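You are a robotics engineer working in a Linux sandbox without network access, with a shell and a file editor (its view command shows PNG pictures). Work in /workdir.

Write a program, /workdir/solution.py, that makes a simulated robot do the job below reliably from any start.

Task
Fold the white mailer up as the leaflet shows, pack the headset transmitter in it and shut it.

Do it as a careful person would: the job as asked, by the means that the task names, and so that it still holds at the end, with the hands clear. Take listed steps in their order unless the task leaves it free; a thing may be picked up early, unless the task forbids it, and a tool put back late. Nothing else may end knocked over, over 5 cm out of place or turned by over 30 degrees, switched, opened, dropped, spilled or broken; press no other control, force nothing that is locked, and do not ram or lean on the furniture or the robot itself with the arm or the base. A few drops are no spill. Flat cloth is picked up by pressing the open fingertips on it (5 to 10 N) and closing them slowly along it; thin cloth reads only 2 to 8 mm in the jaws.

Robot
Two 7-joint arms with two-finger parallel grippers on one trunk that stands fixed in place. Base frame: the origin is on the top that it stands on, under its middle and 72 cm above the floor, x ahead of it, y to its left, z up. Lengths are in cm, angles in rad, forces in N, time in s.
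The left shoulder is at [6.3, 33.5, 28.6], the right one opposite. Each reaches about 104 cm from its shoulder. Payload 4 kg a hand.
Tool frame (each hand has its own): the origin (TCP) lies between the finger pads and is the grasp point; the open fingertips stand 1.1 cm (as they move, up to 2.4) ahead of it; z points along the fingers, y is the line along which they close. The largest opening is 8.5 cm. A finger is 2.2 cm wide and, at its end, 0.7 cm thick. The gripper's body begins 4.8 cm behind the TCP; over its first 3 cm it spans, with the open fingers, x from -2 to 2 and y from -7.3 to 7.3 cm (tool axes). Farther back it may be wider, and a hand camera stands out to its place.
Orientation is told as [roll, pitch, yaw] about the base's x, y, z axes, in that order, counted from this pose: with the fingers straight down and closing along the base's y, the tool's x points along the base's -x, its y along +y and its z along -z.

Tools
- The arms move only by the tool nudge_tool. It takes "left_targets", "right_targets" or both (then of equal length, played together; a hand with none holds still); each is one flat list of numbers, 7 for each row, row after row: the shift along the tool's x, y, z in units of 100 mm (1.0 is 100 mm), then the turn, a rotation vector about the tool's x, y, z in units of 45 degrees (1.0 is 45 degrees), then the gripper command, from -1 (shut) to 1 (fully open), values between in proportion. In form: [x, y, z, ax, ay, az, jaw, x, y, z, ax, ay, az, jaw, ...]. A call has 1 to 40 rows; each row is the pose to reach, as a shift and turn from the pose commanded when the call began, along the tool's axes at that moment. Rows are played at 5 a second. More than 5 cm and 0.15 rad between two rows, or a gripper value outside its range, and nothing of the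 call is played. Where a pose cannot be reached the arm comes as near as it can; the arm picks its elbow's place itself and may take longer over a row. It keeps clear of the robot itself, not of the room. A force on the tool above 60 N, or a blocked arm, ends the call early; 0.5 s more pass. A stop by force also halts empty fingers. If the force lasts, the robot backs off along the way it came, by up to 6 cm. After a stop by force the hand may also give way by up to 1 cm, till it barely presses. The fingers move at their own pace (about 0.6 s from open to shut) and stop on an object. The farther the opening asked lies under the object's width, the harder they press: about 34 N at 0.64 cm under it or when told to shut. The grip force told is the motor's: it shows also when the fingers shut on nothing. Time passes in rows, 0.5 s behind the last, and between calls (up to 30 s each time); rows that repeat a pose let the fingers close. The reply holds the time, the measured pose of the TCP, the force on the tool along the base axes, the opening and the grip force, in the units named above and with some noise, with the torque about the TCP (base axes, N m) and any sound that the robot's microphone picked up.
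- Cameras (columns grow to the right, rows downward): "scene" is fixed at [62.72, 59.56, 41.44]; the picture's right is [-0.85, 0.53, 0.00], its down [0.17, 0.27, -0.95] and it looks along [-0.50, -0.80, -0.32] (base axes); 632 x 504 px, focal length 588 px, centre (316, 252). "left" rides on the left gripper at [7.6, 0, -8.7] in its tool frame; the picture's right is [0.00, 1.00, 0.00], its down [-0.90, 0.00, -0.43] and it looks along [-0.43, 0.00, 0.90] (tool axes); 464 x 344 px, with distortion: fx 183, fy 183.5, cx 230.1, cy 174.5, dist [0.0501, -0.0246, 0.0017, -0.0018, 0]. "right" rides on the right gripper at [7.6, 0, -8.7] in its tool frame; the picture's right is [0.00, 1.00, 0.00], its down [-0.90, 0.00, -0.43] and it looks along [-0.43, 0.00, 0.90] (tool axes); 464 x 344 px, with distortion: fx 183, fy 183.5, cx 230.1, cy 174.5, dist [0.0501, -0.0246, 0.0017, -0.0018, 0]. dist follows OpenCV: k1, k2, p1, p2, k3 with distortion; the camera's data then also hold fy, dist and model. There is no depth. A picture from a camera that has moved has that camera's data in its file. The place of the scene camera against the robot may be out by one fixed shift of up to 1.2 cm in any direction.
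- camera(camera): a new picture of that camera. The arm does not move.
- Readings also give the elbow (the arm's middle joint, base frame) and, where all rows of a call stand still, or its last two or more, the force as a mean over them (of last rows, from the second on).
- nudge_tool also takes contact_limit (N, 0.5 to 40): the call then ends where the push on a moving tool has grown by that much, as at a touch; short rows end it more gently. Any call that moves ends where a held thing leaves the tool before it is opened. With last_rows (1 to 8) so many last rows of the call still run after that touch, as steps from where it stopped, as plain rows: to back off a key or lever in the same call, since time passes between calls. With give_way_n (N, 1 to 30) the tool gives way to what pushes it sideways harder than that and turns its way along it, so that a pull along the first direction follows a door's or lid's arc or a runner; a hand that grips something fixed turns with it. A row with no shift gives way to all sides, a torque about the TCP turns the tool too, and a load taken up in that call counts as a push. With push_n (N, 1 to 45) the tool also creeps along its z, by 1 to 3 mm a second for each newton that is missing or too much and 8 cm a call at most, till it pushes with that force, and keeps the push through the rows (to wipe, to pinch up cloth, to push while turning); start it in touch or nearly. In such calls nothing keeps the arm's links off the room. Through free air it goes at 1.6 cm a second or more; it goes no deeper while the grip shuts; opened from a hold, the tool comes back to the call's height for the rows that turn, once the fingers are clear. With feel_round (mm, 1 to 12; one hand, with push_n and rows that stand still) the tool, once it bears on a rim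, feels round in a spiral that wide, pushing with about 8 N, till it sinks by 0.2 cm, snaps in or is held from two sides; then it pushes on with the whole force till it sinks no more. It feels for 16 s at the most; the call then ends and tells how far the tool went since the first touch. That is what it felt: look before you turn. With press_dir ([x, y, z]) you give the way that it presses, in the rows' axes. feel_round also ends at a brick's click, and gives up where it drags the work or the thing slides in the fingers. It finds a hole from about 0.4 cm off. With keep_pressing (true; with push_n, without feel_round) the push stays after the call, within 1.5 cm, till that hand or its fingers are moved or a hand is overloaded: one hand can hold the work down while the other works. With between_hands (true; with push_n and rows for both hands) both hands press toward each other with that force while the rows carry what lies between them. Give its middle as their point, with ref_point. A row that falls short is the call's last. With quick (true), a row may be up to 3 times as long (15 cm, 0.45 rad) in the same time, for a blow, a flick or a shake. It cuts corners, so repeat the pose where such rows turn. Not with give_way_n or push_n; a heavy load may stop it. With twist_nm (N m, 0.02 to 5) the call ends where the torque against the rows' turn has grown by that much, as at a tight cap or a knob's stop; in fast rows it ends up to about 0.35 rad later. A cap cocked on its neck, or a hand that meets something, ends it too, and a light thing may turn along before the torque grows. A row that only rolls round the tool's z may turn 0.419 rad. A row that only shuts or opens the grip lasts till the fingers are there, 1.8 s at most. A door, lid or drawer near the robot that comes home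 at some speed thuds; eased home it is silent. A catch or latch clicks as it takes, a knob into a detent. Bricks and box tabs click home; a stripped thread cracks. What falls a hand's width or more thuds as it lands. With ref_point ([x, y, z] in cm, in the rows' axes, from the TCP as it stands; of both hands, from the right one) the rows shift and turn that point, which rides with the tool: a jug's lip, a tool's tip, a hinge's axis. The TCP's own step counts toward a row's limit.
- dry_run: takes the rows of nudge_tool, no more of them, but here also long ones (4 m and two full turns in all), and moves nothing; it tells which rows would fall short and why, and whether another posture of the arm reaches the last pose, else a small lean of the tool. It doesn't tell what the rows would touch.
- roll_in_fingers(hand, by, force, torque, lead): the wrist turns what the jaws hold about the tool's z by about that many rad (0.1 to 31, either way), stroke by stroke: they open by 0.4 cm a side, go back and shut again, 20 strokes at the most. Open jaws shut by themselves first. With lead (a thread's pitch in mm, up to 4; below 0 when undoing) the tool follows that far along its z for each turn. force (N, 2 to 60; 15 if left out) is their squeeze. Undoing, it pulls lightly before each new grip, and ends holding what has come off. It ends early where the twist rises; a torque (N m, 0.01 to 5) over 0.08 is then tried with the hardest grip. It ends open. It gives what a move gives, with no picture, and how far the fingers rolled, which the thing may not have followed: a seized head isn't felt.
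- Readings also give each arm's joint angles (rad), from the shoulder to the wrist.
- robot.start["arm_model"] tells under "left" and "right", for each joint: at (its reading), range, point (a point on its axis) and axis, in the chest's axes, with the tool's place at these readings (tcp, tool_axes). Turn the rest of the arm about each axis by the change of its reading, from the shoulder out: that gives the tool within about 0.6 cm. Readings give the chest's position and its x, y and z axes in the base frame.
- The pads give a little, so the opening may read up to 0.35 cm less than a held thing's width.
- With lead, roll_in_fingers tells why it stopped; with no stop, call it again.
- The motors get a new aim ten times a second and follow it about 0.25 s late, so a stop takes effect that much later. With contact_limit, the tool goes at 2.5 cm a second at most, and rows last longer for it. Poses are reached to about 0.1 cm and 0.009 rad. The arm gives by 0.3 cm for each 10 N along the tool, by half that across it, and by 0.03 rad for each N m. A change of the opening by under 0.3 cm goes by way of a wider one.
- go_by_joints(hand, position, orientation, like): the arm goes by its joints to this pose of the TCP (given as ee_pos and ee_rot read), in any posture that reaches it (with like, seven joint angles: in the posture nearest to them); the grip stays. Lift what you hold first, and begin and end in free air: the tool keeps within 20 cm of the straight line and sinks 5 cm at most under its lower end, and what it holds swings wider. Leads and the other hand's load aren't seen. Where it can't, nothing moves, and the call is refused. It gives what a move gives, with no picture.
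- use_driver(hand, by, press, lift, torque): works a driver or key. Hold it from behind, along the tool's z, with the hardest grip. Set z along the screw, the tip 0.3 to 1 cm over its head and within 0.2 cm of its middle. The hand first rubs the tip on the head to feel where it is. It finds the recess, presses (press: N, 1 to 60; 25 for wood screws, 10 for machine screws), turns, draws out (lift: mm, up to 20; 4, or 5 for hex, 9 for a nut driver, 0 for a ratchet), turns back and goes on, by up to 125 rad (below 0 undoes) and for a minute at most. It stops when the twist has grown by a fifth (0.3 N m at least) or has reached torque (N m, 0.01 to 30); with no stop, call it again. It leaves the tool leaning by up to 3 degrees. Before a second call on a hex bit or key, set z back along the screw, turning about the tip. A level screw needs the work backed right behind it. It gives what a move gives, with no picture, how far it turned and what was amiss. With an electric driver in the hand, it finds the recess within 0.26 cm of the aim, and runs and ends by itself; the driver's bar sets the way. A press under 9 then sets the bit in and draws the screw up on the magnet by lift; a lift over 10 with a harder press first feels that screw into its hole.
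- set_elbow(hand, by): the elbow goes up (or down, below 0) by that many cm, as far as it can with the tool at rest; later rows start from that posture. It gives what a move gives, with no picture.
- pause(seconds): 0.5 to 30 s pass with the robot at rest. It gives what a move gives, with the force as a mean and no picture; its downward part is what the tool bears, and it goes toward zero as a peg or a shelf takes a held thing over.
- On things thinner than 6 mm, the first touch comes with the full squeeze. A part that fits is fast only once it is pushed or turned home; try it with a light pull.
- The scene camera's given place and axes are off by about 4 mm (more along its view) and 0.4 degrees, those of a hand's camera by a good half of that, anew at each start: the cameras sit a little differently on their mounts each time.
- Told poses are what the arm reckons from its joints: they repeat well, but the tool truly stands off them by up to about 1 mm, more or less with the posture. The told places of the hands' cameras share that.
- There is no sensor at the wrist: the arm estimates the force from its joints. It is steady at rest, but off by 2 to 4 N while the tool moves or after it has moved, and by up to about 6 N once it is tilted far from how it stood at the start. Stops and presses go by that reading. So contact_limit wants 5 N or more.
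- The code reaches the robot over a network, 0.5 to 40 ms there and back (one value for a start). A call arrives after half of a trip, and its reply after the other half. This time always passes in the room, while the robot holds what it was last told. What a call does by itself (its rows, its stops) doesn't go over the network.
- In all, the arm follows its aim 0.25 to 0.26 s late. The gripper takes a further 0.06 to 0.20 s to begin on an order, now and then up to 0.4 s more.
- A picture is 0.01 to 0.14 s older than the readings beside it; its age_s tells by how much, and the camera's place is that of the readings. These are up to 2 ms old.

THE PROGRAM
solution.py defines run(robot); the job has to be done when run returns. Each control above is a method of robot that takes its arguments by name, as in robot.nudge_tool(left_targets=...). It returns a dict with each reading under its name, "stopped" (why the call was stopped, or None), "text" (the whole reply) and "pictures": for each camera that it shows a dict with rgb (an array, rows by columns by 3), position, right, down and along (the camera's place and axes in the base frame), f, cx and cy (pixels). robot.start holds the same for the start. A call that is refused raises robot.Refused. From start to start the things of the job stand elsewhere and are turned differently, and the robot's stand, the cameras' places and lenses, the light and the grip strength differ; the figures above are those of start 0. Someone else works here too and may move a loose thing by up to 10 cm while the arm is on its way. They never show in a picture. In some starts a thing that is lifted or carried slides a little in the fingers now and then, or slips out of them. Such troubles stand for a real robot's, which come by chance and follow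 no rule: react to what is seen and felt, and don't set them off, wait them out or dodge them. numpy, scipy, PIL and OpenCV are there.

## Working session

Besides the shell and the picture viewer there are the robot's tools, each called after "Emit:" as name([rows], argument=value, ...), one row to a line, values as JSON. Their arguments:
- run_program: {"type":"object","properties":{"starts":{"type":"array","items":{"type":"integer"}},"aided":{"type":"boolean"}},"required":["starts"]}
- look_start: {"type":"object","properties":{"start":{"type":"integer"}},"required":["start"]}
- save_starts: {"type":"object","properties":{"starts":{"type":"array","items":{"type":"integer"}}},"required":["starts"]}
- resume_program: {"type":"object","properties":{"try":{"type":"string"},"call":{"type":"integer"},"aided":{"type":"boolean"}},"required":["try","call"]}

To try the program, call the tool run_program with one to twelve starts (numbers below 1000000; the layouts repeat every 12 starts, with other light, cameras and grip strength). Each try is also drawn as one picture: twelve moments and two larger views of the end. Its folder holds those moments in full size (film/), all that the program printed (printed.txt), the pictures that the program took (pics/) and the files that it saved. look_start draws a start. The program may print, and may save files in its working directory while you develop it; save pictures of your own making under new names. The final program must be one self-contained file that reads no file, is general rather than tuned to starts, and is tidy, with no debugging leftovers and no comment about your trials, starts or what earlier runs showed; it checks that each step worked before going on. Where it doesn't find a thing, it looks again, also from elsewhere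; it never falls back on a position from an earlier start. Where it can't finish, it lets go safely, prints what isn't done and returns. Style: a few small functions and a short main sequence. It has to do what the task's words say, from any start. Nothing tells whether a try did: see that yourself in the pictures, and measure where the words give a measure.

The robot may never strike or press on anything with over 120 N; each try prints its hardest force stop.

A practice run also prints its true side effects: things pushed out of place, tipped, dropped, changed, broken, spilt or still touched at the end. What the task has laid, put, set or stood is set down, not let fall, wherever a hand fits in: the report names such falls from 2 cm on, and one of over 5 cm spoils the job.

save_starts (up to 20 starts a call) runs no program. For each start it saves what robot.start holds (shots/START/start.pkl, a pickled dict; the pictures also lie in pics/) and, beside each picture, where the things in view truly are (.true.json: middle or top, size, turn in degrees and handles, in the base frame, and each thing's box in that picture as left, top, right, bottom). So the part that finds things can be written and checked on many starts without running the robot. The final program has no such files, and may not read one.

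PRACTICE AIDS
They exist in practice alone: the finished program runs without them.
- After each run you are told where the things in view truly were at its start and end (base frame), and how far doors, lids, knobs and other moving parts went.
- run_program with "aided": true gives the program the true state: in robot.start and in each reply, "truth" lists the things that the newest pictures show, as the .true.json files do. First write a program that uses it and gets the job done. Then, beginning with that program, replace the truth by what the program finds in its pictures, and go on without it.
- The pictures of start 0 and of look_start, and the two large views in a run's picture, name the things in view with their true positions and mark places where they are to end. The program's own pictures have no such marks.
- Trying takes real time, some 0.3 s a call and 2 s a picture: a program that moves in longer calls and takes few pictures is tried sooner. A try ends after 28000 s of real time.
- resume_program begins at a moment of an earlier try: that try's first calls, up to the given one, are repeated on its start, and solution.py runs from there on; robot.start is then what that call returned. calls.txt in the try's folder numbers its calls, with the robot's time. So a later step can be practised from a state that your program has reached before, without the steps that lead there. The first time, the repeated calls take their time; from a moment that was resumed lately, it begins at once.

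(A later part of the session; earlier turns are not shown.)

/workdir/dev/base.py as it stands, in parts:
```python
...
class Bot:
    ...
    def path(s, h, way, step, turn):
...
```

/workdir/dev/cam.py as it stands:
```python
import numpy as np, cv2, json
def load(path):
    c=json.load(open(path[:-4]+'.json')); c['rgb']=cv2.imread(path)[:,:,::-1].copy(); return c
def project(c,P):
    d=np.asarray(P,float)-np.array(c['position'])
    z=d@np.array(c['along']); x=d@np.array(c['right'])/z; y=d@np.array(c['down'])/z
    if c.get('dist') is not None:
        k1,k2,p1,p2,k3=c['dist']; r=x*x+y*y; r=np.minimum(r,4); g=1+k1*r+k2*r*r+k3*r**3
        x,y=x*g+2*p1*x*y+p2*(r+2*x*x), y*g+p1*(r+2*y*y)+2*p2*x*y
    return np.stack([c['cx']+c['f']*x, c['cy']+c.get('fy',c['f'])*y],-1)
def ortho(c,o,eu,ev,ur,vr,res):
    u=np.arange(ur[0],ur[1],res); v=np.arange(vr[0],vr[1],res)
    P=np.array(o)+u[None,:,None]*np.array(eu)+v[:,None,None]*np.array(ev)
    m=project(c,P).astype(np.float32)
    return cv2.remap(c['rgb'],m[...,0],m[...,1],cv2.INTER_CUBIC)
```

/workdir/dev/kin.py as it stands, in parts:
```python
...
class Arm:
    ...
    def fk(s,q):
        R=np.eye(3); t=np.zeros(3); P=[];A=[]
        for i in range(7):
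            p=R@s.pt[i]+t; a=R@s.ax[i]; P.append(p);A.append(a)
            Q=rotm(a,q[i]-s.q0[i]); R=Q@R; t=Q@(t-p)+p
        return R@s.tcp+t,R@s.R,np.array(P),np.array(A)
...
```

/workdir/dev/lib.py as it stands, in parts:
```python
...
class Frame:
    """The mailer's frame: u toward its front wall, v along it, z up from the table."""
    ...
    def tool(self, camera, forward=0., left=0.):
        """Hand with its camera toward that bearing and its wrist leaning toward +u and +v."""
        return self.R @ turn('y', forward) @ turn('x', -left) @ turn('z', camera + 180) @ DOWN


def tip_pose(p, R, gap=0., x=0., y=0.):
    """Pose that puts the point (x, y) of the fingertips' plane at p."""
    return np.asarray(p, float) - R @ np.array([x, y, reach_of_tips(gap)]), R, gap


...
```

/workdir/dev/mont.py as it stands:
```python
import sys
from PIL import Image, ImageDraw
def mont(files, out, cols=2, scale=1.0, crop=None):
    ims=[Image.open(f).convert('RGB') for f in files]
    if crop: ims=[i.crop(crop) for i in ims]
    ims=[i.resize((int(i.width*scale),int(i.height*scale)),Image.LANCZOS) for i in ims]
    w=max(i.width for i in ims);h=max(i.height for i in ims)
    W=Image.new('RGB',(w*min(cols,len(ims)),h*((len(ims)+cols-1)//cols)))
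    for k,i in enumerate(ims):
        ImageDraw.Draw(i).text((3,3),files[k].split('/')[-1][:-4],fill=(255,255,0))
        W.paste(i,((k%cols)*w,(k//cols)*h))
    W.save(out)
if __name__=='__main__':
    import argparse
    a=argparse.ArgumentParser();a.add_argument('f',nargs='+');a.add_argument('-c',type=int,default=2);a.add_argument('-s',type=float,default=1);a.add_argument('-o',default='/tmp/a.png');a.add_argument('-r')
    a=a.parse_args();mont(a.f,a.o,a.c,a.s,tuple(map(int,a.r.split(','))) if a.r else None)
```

View /tmp/a.png

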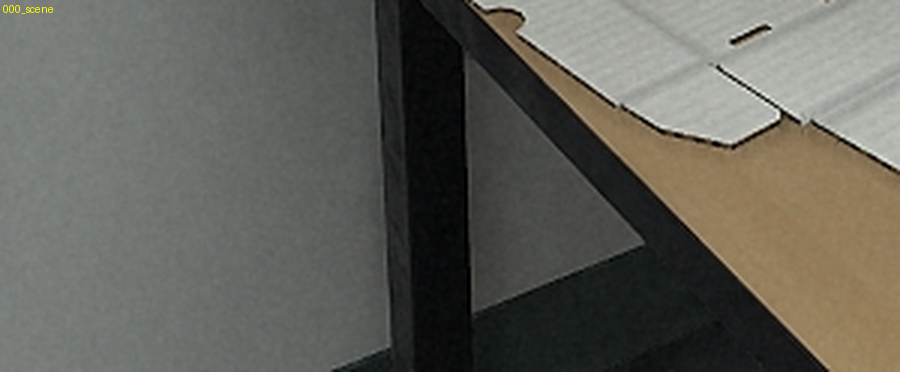

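```bash
cd /workdir; cat > /tmp/w.py <<'E'
import sys; sys.path.insert(0,'dev')
from cam import *
c=load('shots/0/pics/000_scene.png')
def back(c,px,z):
    d=np.array(c['along'])+np.array(c['right'])*(px[0]-c['cx'])/c['f']+np.array(c['down'])*(px[1]-c['cy'])/c['f']
    p=np.array(c['position']); return p+d*(z-p[2])/d[2]
for px in ((210.7,503.7),(315,461.3)): print(back(c,px,-72))
import json,pickle
for k in range(12):
    s=pickle.load(open(f'shots/{k}/start.pkl','rb'))
    T=[]
    for cam in ('scene','left','right'):
        for t in json.load(open(f'shots/{k}/pics/000_{cam}.true.json'))['things']:
            if t['name'] in('headset transmitter','white mailer'): T.append((t['name'][:3],tuple(t['centre'][:2]),t['yaw']))
    print(k,sorted(set(T)),'L',s['left_ee_pos'],s['left_ee_rot'],'R',s['right_ee_pos'],s['right_ee_rot'], 'elb', s['right_elbow'], 'cam',np.round(s['pictures']['scene']['position'],0))
E
python3 /tmp/w.py
```

```text
[ 19.72012399 -61.89936666 -72.        ]
[-12.67374137 -61.70834503 -72.        ]
0 [('hea', (23.2, -35.9), 133.0), ('whi', (21.2, -1.5), 98.0)] L [58.71, -3.05, 26.59] [0.0, 0.0, 0.0] R [46.46, -42.07, 24.81] [0.002, 0.0, 0.0] elb [22.5, -24.79, 66.39] cam [63. 60. 41.]
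1 [('hea', (17.5, -33.5), -142.0), ('whi', (17.0, 0.8), 96.0)] L [37.6, -1.28, 23.55] [0.0, 0.0, 0.0] R [31.02, -33.96, 24.51] [0.0, 0.0, 0.002] elb [11.61, -10.71, 63.8] cam [55. 52. 48.]
2 [('hea', (17.6, -33.8), -89.0), ('whi', (14.5, -3.6), 67.0)] L [54.29, -2.66, 30.07] [0.0, 0.0, 0.0] R [29.28, -35.5, 29.19] [0.0, 0.0, -0.003] elb [6.8, -14.39, 66.4] cam [110.  66.  40.]
3 [('hea', (20.7, -36.6), -54.0), ('whi', (16.2, -5.4), 100.0)] L [45.33, -7.61, 34.16] [0.002, 0.0, 0.002] R [25.29, -38.39, 27.95] [0.0, 0.0, 0.0] elb [3.21, -17.78, 67.72] cam [98. 63. 41.]
4 [('hea', (21.3, -31.1), 177.0), ('whi', (19.5, -6.4), 114.0)] L [54.35, -2.19, 31.44] [0.002, -0.002, 0.0] R [25.06, -38.56, 33.43] [0.0, 0.0, 0.0] elb [3.11, -16.2, 67.11] cam [65. 51. 36.]
5 [('hea', (16.7, -32.1), -180.0), ('whi', (17.4, -9.5), 95.0)] L [37.71, -0.86, 23.66] [0.0, 0.0, 0.002] R [25.71, -38.14, 27.48] [-0.002, 0.0, 0.003] elb [3.19, -18.2, 67.91] cam [73. 81. 54.]
6 [('hea', (17.8, -25.1), 36.0), ('whi', (13.2, 0.2), 85.0)] L [54.28, -2.96, 32.78] [0.0, 0.0, 0.0] R [30.62, -34.27, 29.22] [0.002, -0.002, 0.0] elb [3.6, -20.49, 68.7] cam [ 48. -27. 100.]
7 [('hea', (-0.4, -22.9), 37.0), ('whi', (16.4, -8.0), 83.0)] L [37.55, -1.99, 23.82] [-0.002, 0.002, 0.0] R [21.71, -30.7, 29.35] [0.002, 0.0, 0.0] elb [-1.18, -9.39, 62.59] cam [ 25. 147.  61.]
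8 [('hea', (16.9, -28.5), -76.0), ('whi', (18.9, 6.0), 76.0)] L [43.53, 14.79, 26.85] [0.0, 0.0, 0.0] R [40.38, -22.0, 29.16] [0.0, 0.0, 0.0] elb [14.0, -36.1, 69.8] cam [78. 90. 38.]
9 [('hea', (17.7, -35.4), -111.0), ('whi', (21.0, -10.4), 100.0)] L [54.16, -4.45, 28.6] [0.0, 0.0, 0.0] R [26.73, -37.42, 27.84] [0.0, 0.0, 0.0] elb [3.51, -18.32, 67.92] cam [74. 84. 62.]
10 [('hea', (26.2, -27.1), 91.0), ('whi', (16.1, -0.3), 84.0)] L [37.54, 2.21, 26.46] [0.0, 0.0, 0.0] R [31.76, -33.29, 25.51] [0.0, 0.0, 0.002] elb [10.7, -11.29, 64.3] cam [61. 58. 32.]
11 [('hea', (16.3, -29.8), 178.0), ('whi', (18.1, -4.2), 117.0)] L [37.17, -5.56, 26.65] [0.002, 0.0, 0.002] R [29.66, -35.12, 27.41] [0.003, 0.002, 0.002] elb [8.7, -12.91, 65.4] cam [59. 56. 38.]
```

```bash
cd /workdir; sed -n 312,326p runs/023_start0/calls.txt | cut -c1-400; cat > /tmp/w.py <<'E'
import sys; sys.path.insert(0,'dev')
from kin import *
np.set_printoptions(precision=1,suppress=True)
A=Arm('right')
for q in ([-0.54,0.45,-0.2,2.26,-0.12,0.82,-0.24],[-0.58,0.44,-0.24,2.27,-0.1,0.83,-0.34]):
    t,R,P,ax=A.fk(q); print(t,R[:,2]*100); print(P)
E
python3 /tmp/w.py; ls runs/023_start0/film;  python3 dev/mont.py runs/023_start0/pics/313_scene.png runs/023_start0/pics/315_scene.png runs/023_start0/pics/322_scene.png runs/023_start0/pics/354_scene.png -c 2 -s 1
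```

```text
312 401.2 s nudge_tool
313 402.2 s nudge_tool
314 402.2 s camera
315 403.7 s nudge_tool
316 403.8 s camera
317 408.0 s go_by_joints
318 409.7 s nudge_tool
319 409.8 s camera
320 410.6 s nudge_tool
321 412.4 s nudge_tool
322 412.4 s camera
323 413.7 s nudge_tool
324 416.4 s go_by_joints
325 416.4 s camera
326 418.1 s nudge_tool
[ 26.2 -35.7   9.9] [-28.4  28.6 -91.5]
[[  6.  -33.   15.7]
 [  5.7 -33.4  28.6]
 [ 13.3 -38.7  47.5]
 [ 21.3 -42.8  66.5]
 [ 30.4 -43.8  47.8]
 [ 34.9 -44.6  38.2]
 [ 30.2 -39.8  22.9]]
[ 25.4 -35.7  10.3] [-29.1  28.9 -91.2]
[[  6.  -33.   15.7]
 [  5.7 -33.4  28.6]
 [ 12.9 -38.9  47.6]
 [ 20.6 -43.2  66.7]
 [ 29.8 -44.   48. ]
 [ 34.4 -44.7  38.5]
 [ 29.6 -39.8  23.2]]
00_192s.png
01_238s.png
02_286s.png
03_318s.png
04_347s.png
05_375s.png
06_404s.png
07_423s.png
08_439s.png
09_459s.png
10_472s.png
11_503s.png
```

View /tmp/a.png

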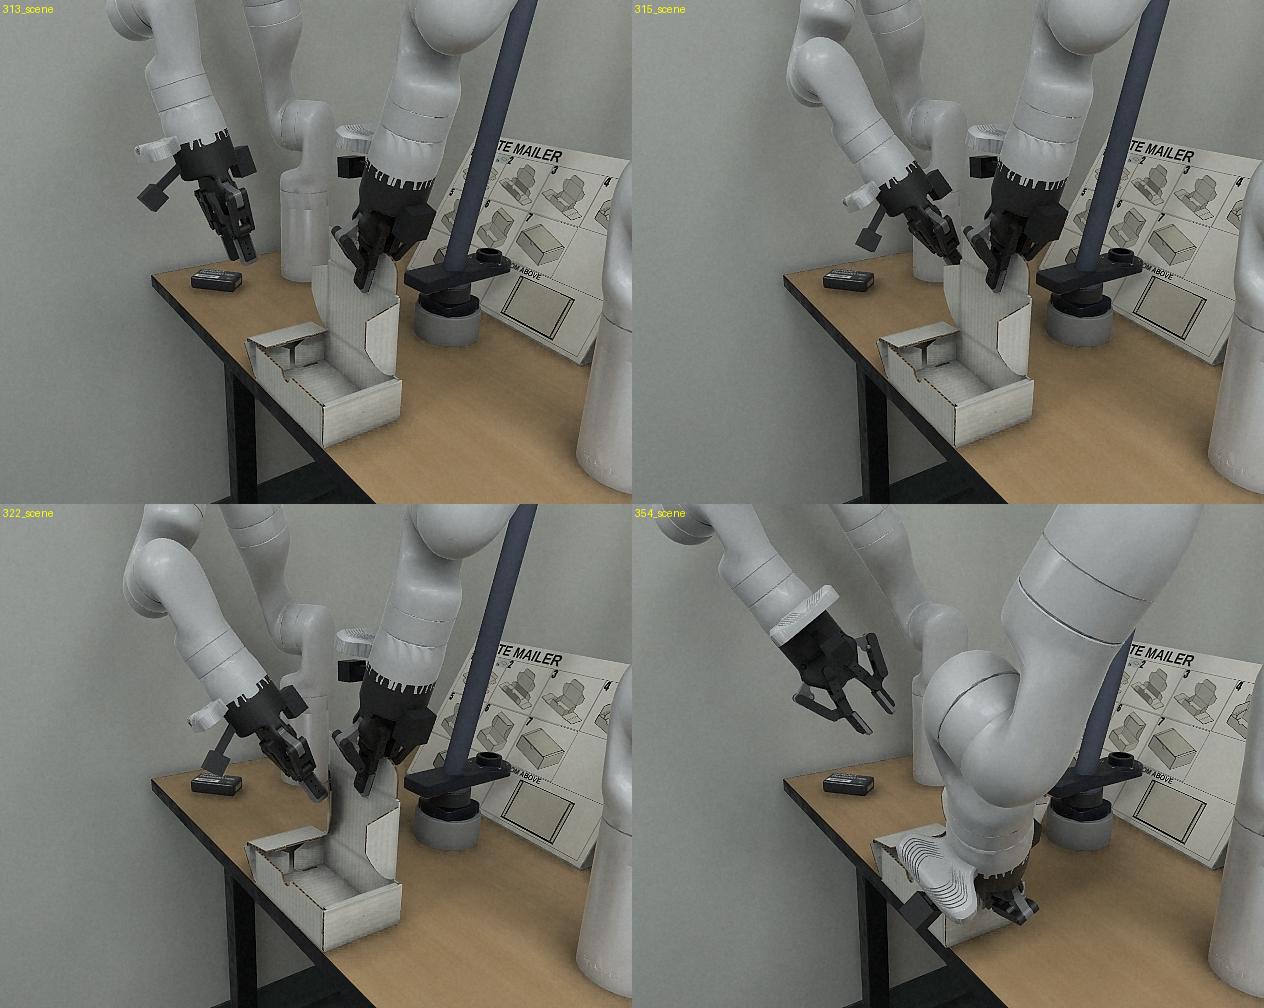

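```bash
cd /workdir; python3 dev/mont.py shots/2/pics/000_scene.png shots/3/pics/000_scene.png shots/7/pics/000_scene.png shots/6/pics/000_scene.png -c 2 -s 1
```

```text
(no output)
```

View /tmp/a.png

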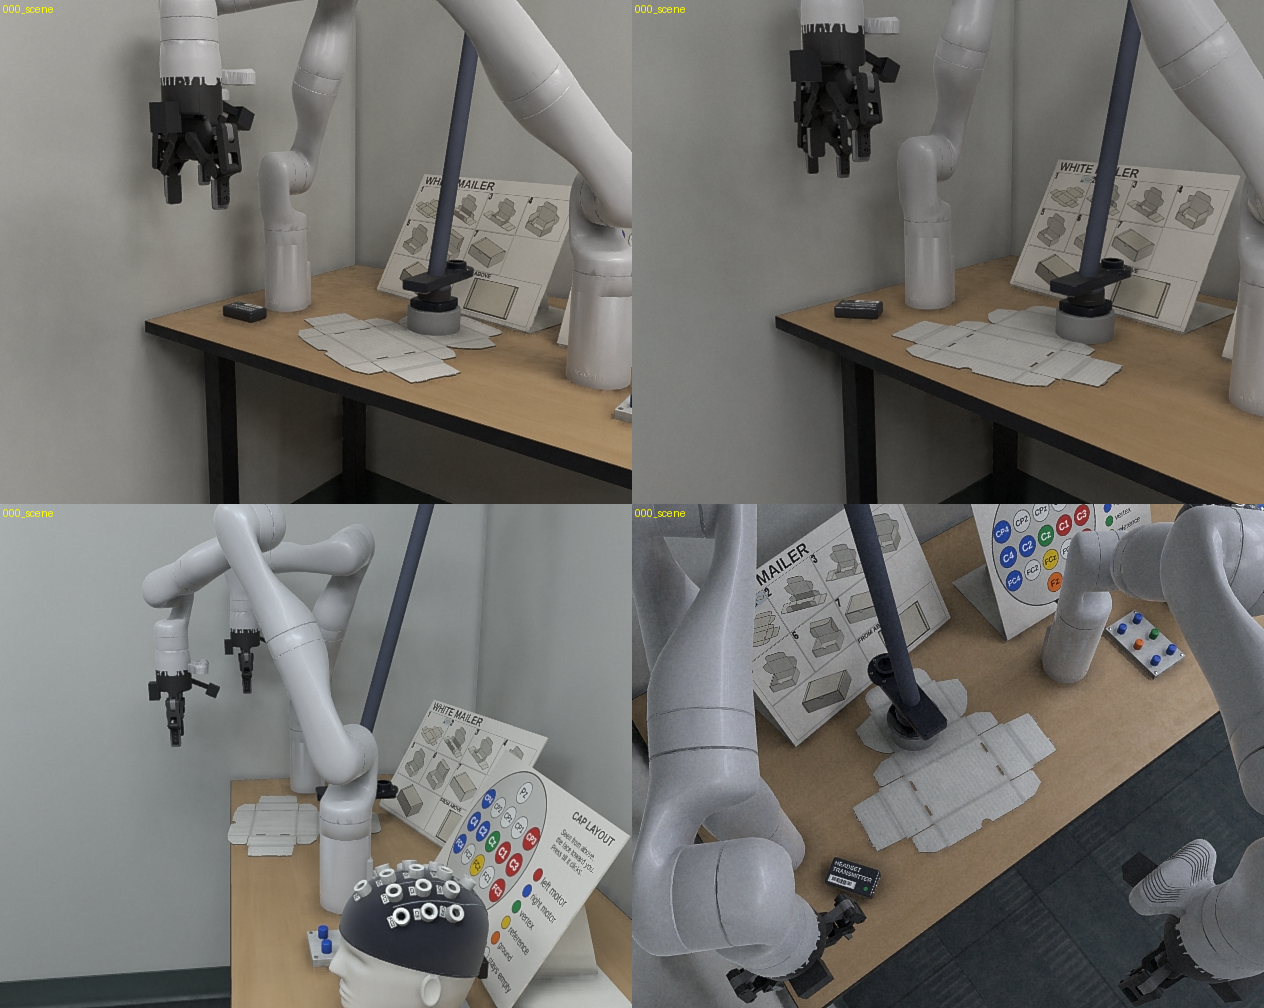

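```bash
cd /workdir; cat > /tmp/w.py <<'E'
import sys; sys.path.insert(0,'dev')
from cam import *
ims=[]
for k in range(12):
    c=load(f'shots/{k}/pics/000_scene.png')
    o=ortho(c,(0,0,0),(0,1,0),(1,0,0),(-60,20),(-20,45),.2).copy()
    for y in (-47,): cv2.line(o,(int((y+60)/.2),0),(int((y+60)/.2),o.shape[0]),(255,0,0),1)
    for x in (32,): cv2.line(o,(0,int((x+20)/.2)),(o.shape[1],int((x+20)/.2)),(255,0,0),1)
    cv2.putText(o,str(k),(5,20),0,.7,(255,255,0),2)
    ims.append(o)
cv2.imwrite('/tmp/a.png',np.vstack([np.hstack(ims[i:i+4]) for i in (0,4,8)])[:,:,::-1])
E
python3 /tmp/w.py
```

```text
(no output)
```

View /tmp/a.png

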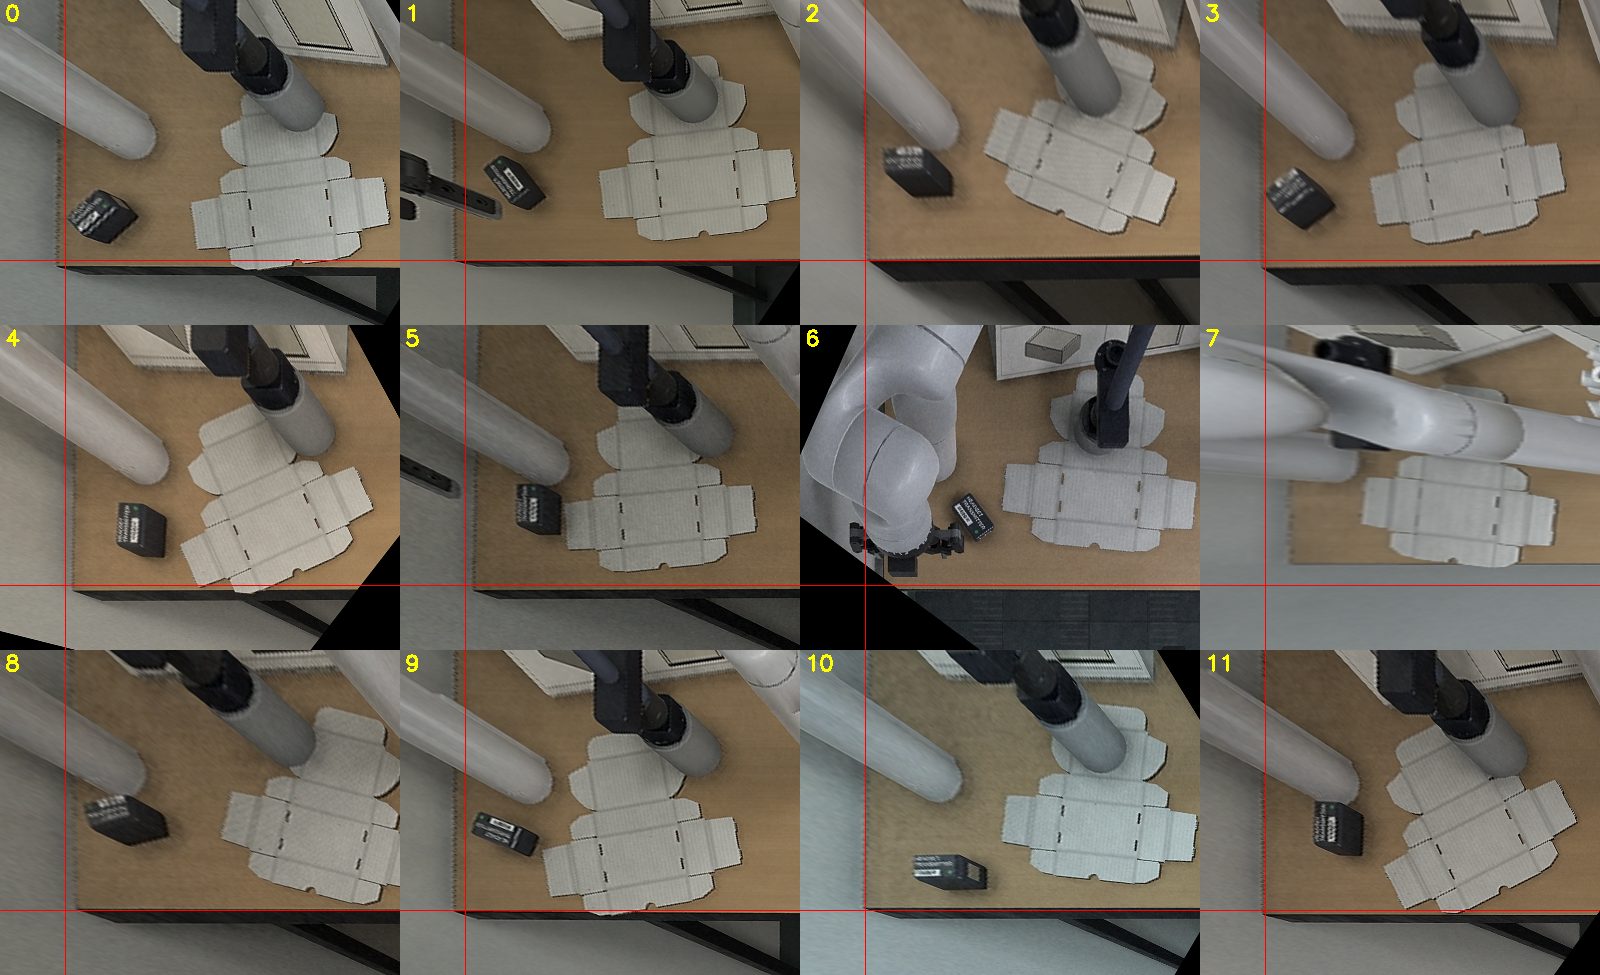

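```bash
cd /workdir; python3 - <<'E'
import json
for k in range(12):
    T=set()
    for cam in ('scene','left','right'):
        for t in json.load(open(f'shots/{k}/pics/000_{cam}.true.json'))['things']:
            if t['name'] in('headset transmitter','white mailer','white mailer inside'): T.add((t['name'][-6:],tuple(t['size']),t.get('tilt'),tuple(t.get('foot_top_z',())),tuple(t.get('centre',()))))
    print(k,sorted(T))
E
python3 dev/mont.py $(for k in 0 1 2 3 4 5 6 7 8 9 10 11; do echo shots/$k/pics/000_right.png; done) -c 4 -s .9
```

```text
0 [('inside', (12.2, 7.8), None, (), ()), ('mailer', (16.6, 10.5, 0.3), 0, (0.0, 0.3), (21.2, -1.5, 0.2)), ('mitter', (8.5, 4.8, 2.4), 0, (0.0, 2.4), (23.2, -35.9, 1.2))]
1 [('inside', (12.2, 7.8), None, (), ()), ('mailer', (16.6, 10.5, 0.3), 0, (0.0, 0.3), (17.0, 0.8, 0.2)), ('mitter', (8.5, 4.8, 2.4), 0, (0.0, 2.4), (17.5, -33.5, 1.2))]
2 [('inside', (12.2, 7.8), None, (), ()), ('mailer', (16.6, 10.5, 0.3), 0, (0.0, 0.3), (14.5, -3.6, 0.2)), ('mitter', (8.5, 4.8, 2.4), 0, (0.0, 2.4), (17.6, -33.8, 1.2))]
3 [('inside', (12.2, 7.8), None, (), ()), ('mailer', (16.6, 10.5, 0.3), 0, (0.0, 0.3), (16.2, -5.4, 0.2)), ('mitter', (8.5, 4.8, 2.4), 0, (0.0, 2.4), (20.7, -36.6, 1.2))]
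4 [('inside', (12.2, 7.8), None, (), ()), ('mailer', (16.6, 10.5, 0.3), 0, (0.0, 0.3), (19.5, -6.4, 0.2)), ('mitter', (8.5, 4.8, 2.4), 0, (0.0, 2.4), (21.3, -31.1, 1.2))]
5 [('inside', (12.2, 7.8), None, (), ()), ('mailer', (16.6, 10.5, 0.3), 0, (0.0, 0.3), (17.4, -9.5, 0.2)), ('mitter', (8.5, 4.8, 2.4), 0, (0.0, 2.4), (16.7, -32.1, 1.2))]
6 [('inside', (12.2, 7.8), None, (), ()), ('mailer', (16.6, 10.5, 0.3), 0, (0.0, 0.3), (13.2, 0.2, 0.2)), ('mitter', (8.5, 4.8, 2.4), 0, (0.0, 2.4), (17.8, -25.1, 1.2))]
7 [('inside', (12.2, 7.8), None, (), ()), ('mailer', (16.6, 10.5, 0.3), 0, (0.0, 0.3), (16.4, -8.0, 0.2)), ('mitter', (8.5, 4.8, 2.4), 0, (0.0, 2.4), (-0.4, -22.9, 1.2))]
8 [('inside', (12.2, 7.8), None, (), ()), ('mailer', (16.6, 10.5, 0.3), 0, (0.0, 0.3), (18.9, 6.0, 0.2)), ('mitter', (8.5, 4.8, 2.4), 0, (0.0, 2.4), (16.9, -28.5, 1.2))]
9 [('inside', (12.2, 7.8), None, (), ()), ('mailer', (16.6, 10.5, 0.3), 0, (0.0, 0.3), (21.0, -10.4, 0.2)), ('mitter', (8.5, 4.8, 2.4), 0, (0.0, 2.4), (17.7, -35.4, 1.2))]
10 [('inside', (12.2, 7.8), None, (), ()), ('mailer', (16.6, 10.5, 0.3), 0, (0.0, 0.3), (16.1, -0.3, 0.2)), ('mitter', (8.5, 4.8, 2.4), 0, (0.0, 2.4), (26.2, -27.1, 1.2))]
11 [('inside', (12.2, 7.8), None, (), ()), ('mailer', (16.6, 10.5, 0.3), 0, (0.0, 0.3), (18.1, -4.2, 0.2)), ('mitter', (8.5, 4.8, 2.4), 0, (0.0, 2.4), (16.3, -29.8, 1.2))]
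```

View /tmp/a.png

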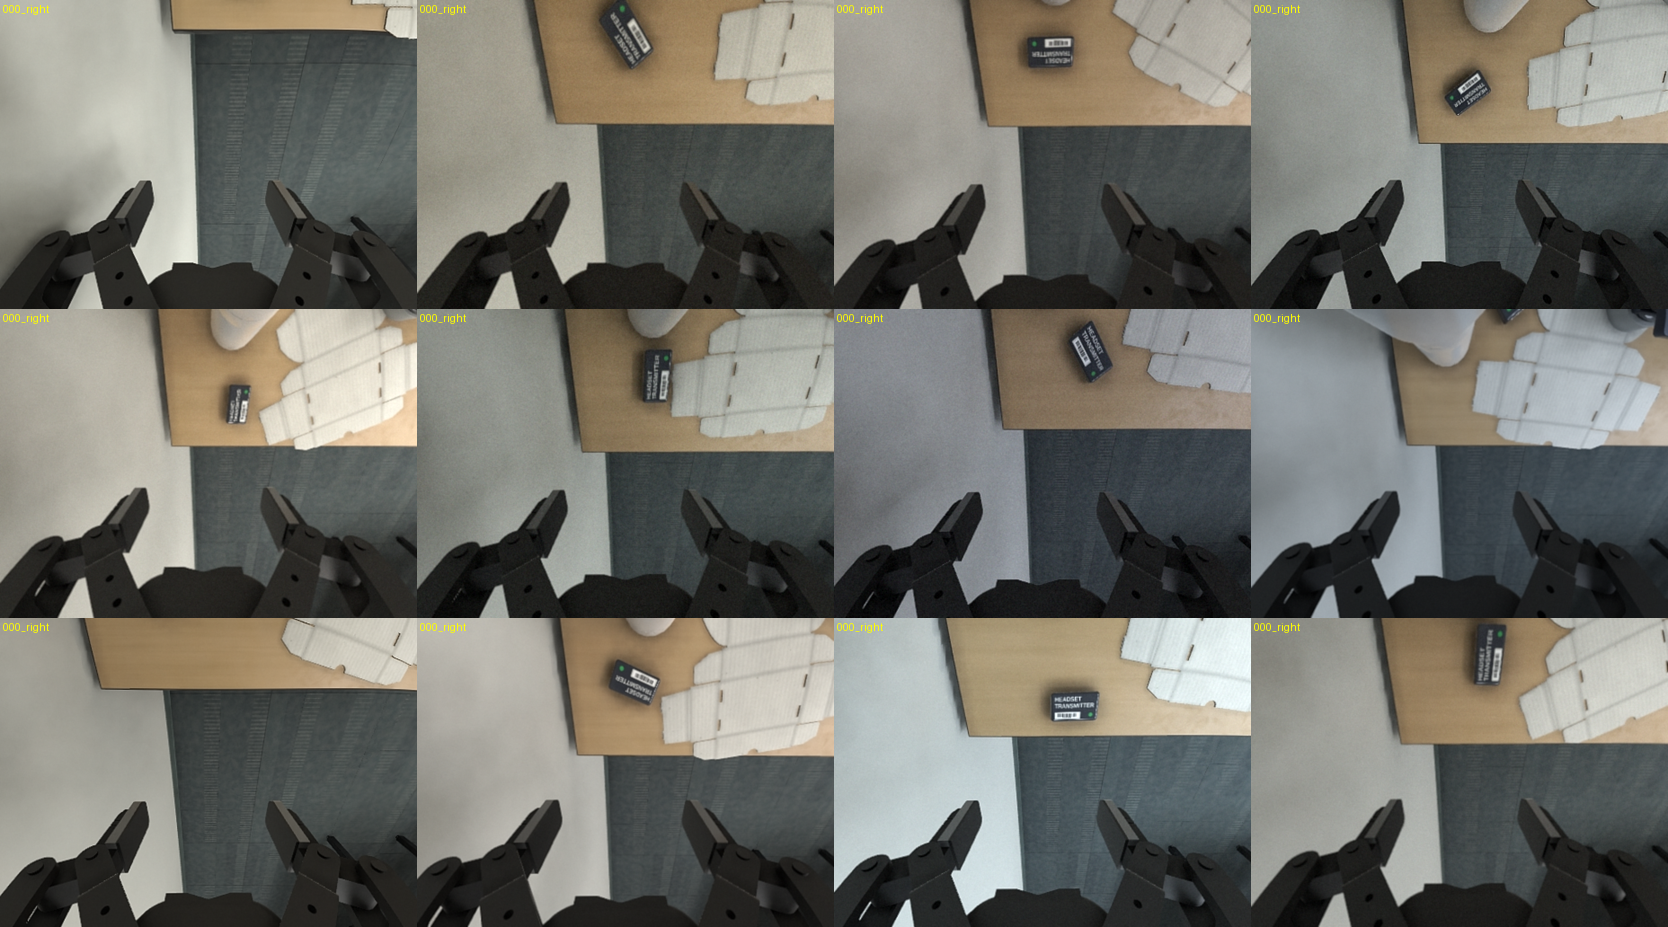

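```bash
cd /workdir; cat > /tmp/g.py <<'E'
import sys, itertools
exec(open('/workdir/dev/lib.py').read())
np.set_printoptions(precision=1,suppress=True)
SH={'right':np.array([6.3,-33.5,28.6]),'left':np.array([6.3,33.5,28.6])}
BALLS=np.array([[0,5.5,-6.5,2.],[0,-5.5,-6.5,2.],[7.6,0,-8.7,3.],[-3.5,0,-10,2.5],[-4,0,-19,4.6],[0,0,-31,6.]])
def clearance(h,pose,end):
    p,R,_=pose
    c=p+BALLS[:,:3]@R.T
    d=np.linalg.norm(c[:,:2]-SH['right'][:2],axis=1)-np.where(c[:,2]>20,7,5)
    gaps=[c[:,1]-end,c[:,2],c[:,0]+12,d,np.linalg.norm(c[:,:2],axis=1)-7.5]
    r=np.linalg.norm(c[-1]-SH[h])
    return min((np.min(gaps,0)-BALLS[:,3]).min(),r-24.4+1,72-r+1)
def best(h,x,y,yaw,end):
    out=[]
    for way,off,lean,tilt in itertools.product((0,180),(-20,-10,0,10,20),range(0,46,5),(-12,-6,0,6,12)):
        f=Frame(x,y,yaw+way+off)
        pose=tip_pose(f(0,0,1.3),f.tool(0,lean,tilt),7.)
        w=pose[0]-31*pose[1][:,2]-SH[h]
        q7=(f.yaw-np.degrees(np.arctan2(w[1],w[0]))+180)%360-180
        if abs(q7)>150: continue
        c=clearance(h,pose,end)
        out.append((min(c,2.5)-abs(off)/30-abs(tilt)/12-lean/60,c,way,off,lean,tilt))
    return np.array(max(out))
L=[(23.2,-35.9,133,-48.5),(17.5,-33.5,-142,-49),(17.6,-33.8,-89,-46.5),(20.7,-36.6,-54,-47.5),(21.3,-31.1,177,-45.5),(16.7,-32.1,180,-45.5),(17.8,-25.1,36,-45),(-.4,-22.9,37,-42),(16.9,-28.5,-76,-45),(17.7,-35.4,-111,-49),(26.2,-27.1,91,-47),(16.3,-29.8,178,-47.5)]
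for k,l in enumerate(L): print(k,l,best('right',*l),best('left',*l))
for pos in ((20.7,-36.6),(16.5,-35),(24,-38)):
  print(pos)
  for yaw in range(0,180,15): print(yaw,best('right',*pos,yaw,-46),best('left',*pos,yaw,-46))
E
python3 /tmp/g.py
```

```text
0 (23.2, -35.9, 133, -48.5) [  1.8   2.8 180.    0.   15.    6. ] [  2.   3. 180.   0.   0.   6.]
1 (17.5, -33.5, -142, -49) [  2.    2.7 180.    0.   30.    0. ] [  2.1   3.9 180.    0.   25.    0. ]
2 (17.6, -33.8, -89, -46.5) [  0.6   2.4 180.  -20.   35.   -6. ] [  1.2   2.4 180.  -20.   35.    0. ]
3 (20.7, -36.6, -54, -47.5) [ 0.6  2.2  0.  10.  15.  12. ] [1.8 2.3 0.  0.  0.  6. ]
4 (21.3, -31.1, 177, -45.5) [  2.2   3.  180.    0.   20.    0. ] [  2.3   3.2 180.    0.   10.    0. ]
5 (16.7, -32.1, 180, -45.5) [  2.    3.4 180.    0.   30.    0. ] [  2.1   3.  180.    0.   25.    0. ]
6 (17.8, -25.1, 36, -45) [ 2.1  4.4  0.   0.  25.   0. ] [ 2.2  4.1  0.   0.  15.   0. ]
7 (-0.4, -22.9, 37, -42) [ 0.7  1.8  0.   0.  35.   6. ] [ 1.4  2.   0.   0.  35.   0. ]
8 (16.9, -28.5, -76, -45) [  1.2   2.3 180.    0.   35.   -6. ] [ 0.1  1.1  0.   0.   0.  12. ]
9 (17.7, -35.4, -111, -49) [  1.2   2.4 180.  -20.   35.    0. ] [  1.7   2.8 180.  -10.   30.    0. ]
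10 (26.2, -27.1, 91, -47) [ 2.2  3.2  0.   0.  20.   0. ] [  2.5   7.4 180.    0.    0.    0. ]
11 (16.3, -29.8, 178, -47.5) [  2.    3.1 180.    0.   30.    0. ] [  2.1   3.9 180.    0.   25.    0. ]
(20.7, -36.6)
0 [ 1.7  2.6  0.  10.  25.   0. ] [ 1.8  2.5  0.   0.  10.   6. ]
15 [ 2.1  3.   0.   0.  25.   0. ] [ 1.9  2.8  0.  10.  15.   0. ]
30 [ 2.1  3.3  0.   0.  25.   0. ] [ 2.3  2.9  0.   0.  10.   0. ]
45 [ 2.   3.4  0.   0.  30.   0. ] [ 2.3  2.9  0.   0.  10.   0. ]
60 [ 1.8  2.4  0.   0.  35.   0. ] [2.4 2.6 0.  0.  5.  0. ]
75 [  1.5   2.4   0.  -10.   35.    0. ] [ 2.2  2.9  0.   0.  20.   0. ]
90 [  0.8   2.2   0.  -10.   35.   -6. ] [  1.7   2.7   0.  -20.   10.    0. ]
105 [  0.1   2.2   0.  -20.   30.  -12. ] [ -0.3   1.4 180.   20.    0.   12. ]
120 [ -0.3   1.6 180.   20.   15.   12. ] [  0.8   2.8 180.   20.    0.   12. ]
135 [  0.5   2.7 180.   20.   20.   12. ] [ 1.7  2.2  0.   0.   0.  -6. ]
150 [  1.2   2.6 180.    0.   20.   12. ] [  1.4   3.1 180.    0.    5.   12. ]
165 [  1.3   2.2 180.    0.   20.    6. ] [  1.5   2.6 180.   10.   10.    6. ]
(16.5, -35)
0 [ 2.   3.2  0.   0.  30.   0. ] [ 1.7  2.7  0.  10.  25.   0. ]
15 [ 2.   2.7  0.   0.  30.   0. ] [ 2.1  3.5  0.   0.  25.   0. ]
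30 [ 1.8  2.4  0.   0.  35.   0. ] [ 2.1  3.   0.   0.  25.   0. ]
45 [ 1.8  2.4  0.   0.  35.   0. ] [ 2.   3.4  0.   0.  30.   0. ]
60 [  1.4   2.3   0.  -10.   35.    0. ] [ 1.8  2.4  0.   0.  35.   0. ]
75 [  0.6   2.4   0.  -20.   35.   -6. ] [  1.3   2.4   0.  -20.   30.    0. ]
90 [ -0.    1.3   0.  -20.   40.    0. ] [  0.2   1.9   0.  -20.   35.   -6. ]
105 [ -1.2   1.2   0.  -20.   40.  -12. ] [ -0.3   1.1 180.   10.    5.   12. ]
120 [ -0.6   1.5 180.   20.   25.   12. ] [  0.3   1.4 180.    0.    5.   12. ]
135 [  0.3   3.2 180.   20.   30.   12. ] [  0.5   2.1 180.   10.   15.   12. ]
150 [  1.2   2.7 180.   10.   30.    6. ] [  0.8   3.1 180.   10.   20.   12. ]
165 [  1.7   3.2 180.   10.   30.    0. ] [  1.2   2.9 180.    0.   20.   12. ]
(24, -38)
0 [ 1.2  2.4  0.  20.  35.   0. ] [  1.3   2.3 180.    0.    0.  -12. ]
15 [ 1.7  2.5  0.  10.  25.   0. ] [ 1.5  2.5  0.  20.  20.   0. ]
30 [ 2.2  2.6  0.   0.  20.   0. ] [ 1.9  2.5  0.  10.  15.   0. ]
45 [ 2.2  2.6  0.   0.  20.   0. ] [ 2.2  3.2  0.   0.  15.   0. ]
60 [ 2.   3.4  0.   0.  30.   0. ] [ 2.3  3.1  0.   0.  10.   0. ]
75 [ 1.8  2.4  0.   0.  35.   0. ] [ 2.3  3.1  0.   0.  10.   0. ]
90 [  1.2   2.9   0.  -10.   30.   -6. ] [  1.7   3.1   0.  -20.   10.    0. ]
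105 [  0.7   2.6   0.  -10.   30.  -12. ] [ -0.    2.2   0.  -20.   35.  -12. ]
120 [ -0.    2.2   0.  -20.   35.  -12. ] [ 1.3  2.9  0.  20.   5.  -6. ]
135 [  0.2   2.  180.   20.   10.   12. ] [ 1.8  3.2  0.   0.  10.  -6. ]
150 [  0.8   2.  180.    0.   10.   12. ] [ 1.8  2.4  0.   0.   5.  -6. ]
165 [  0.6   1.8 180.    0.   10.   12. ] [  1.4   2.4 180.    0.    0.   12. ]
```

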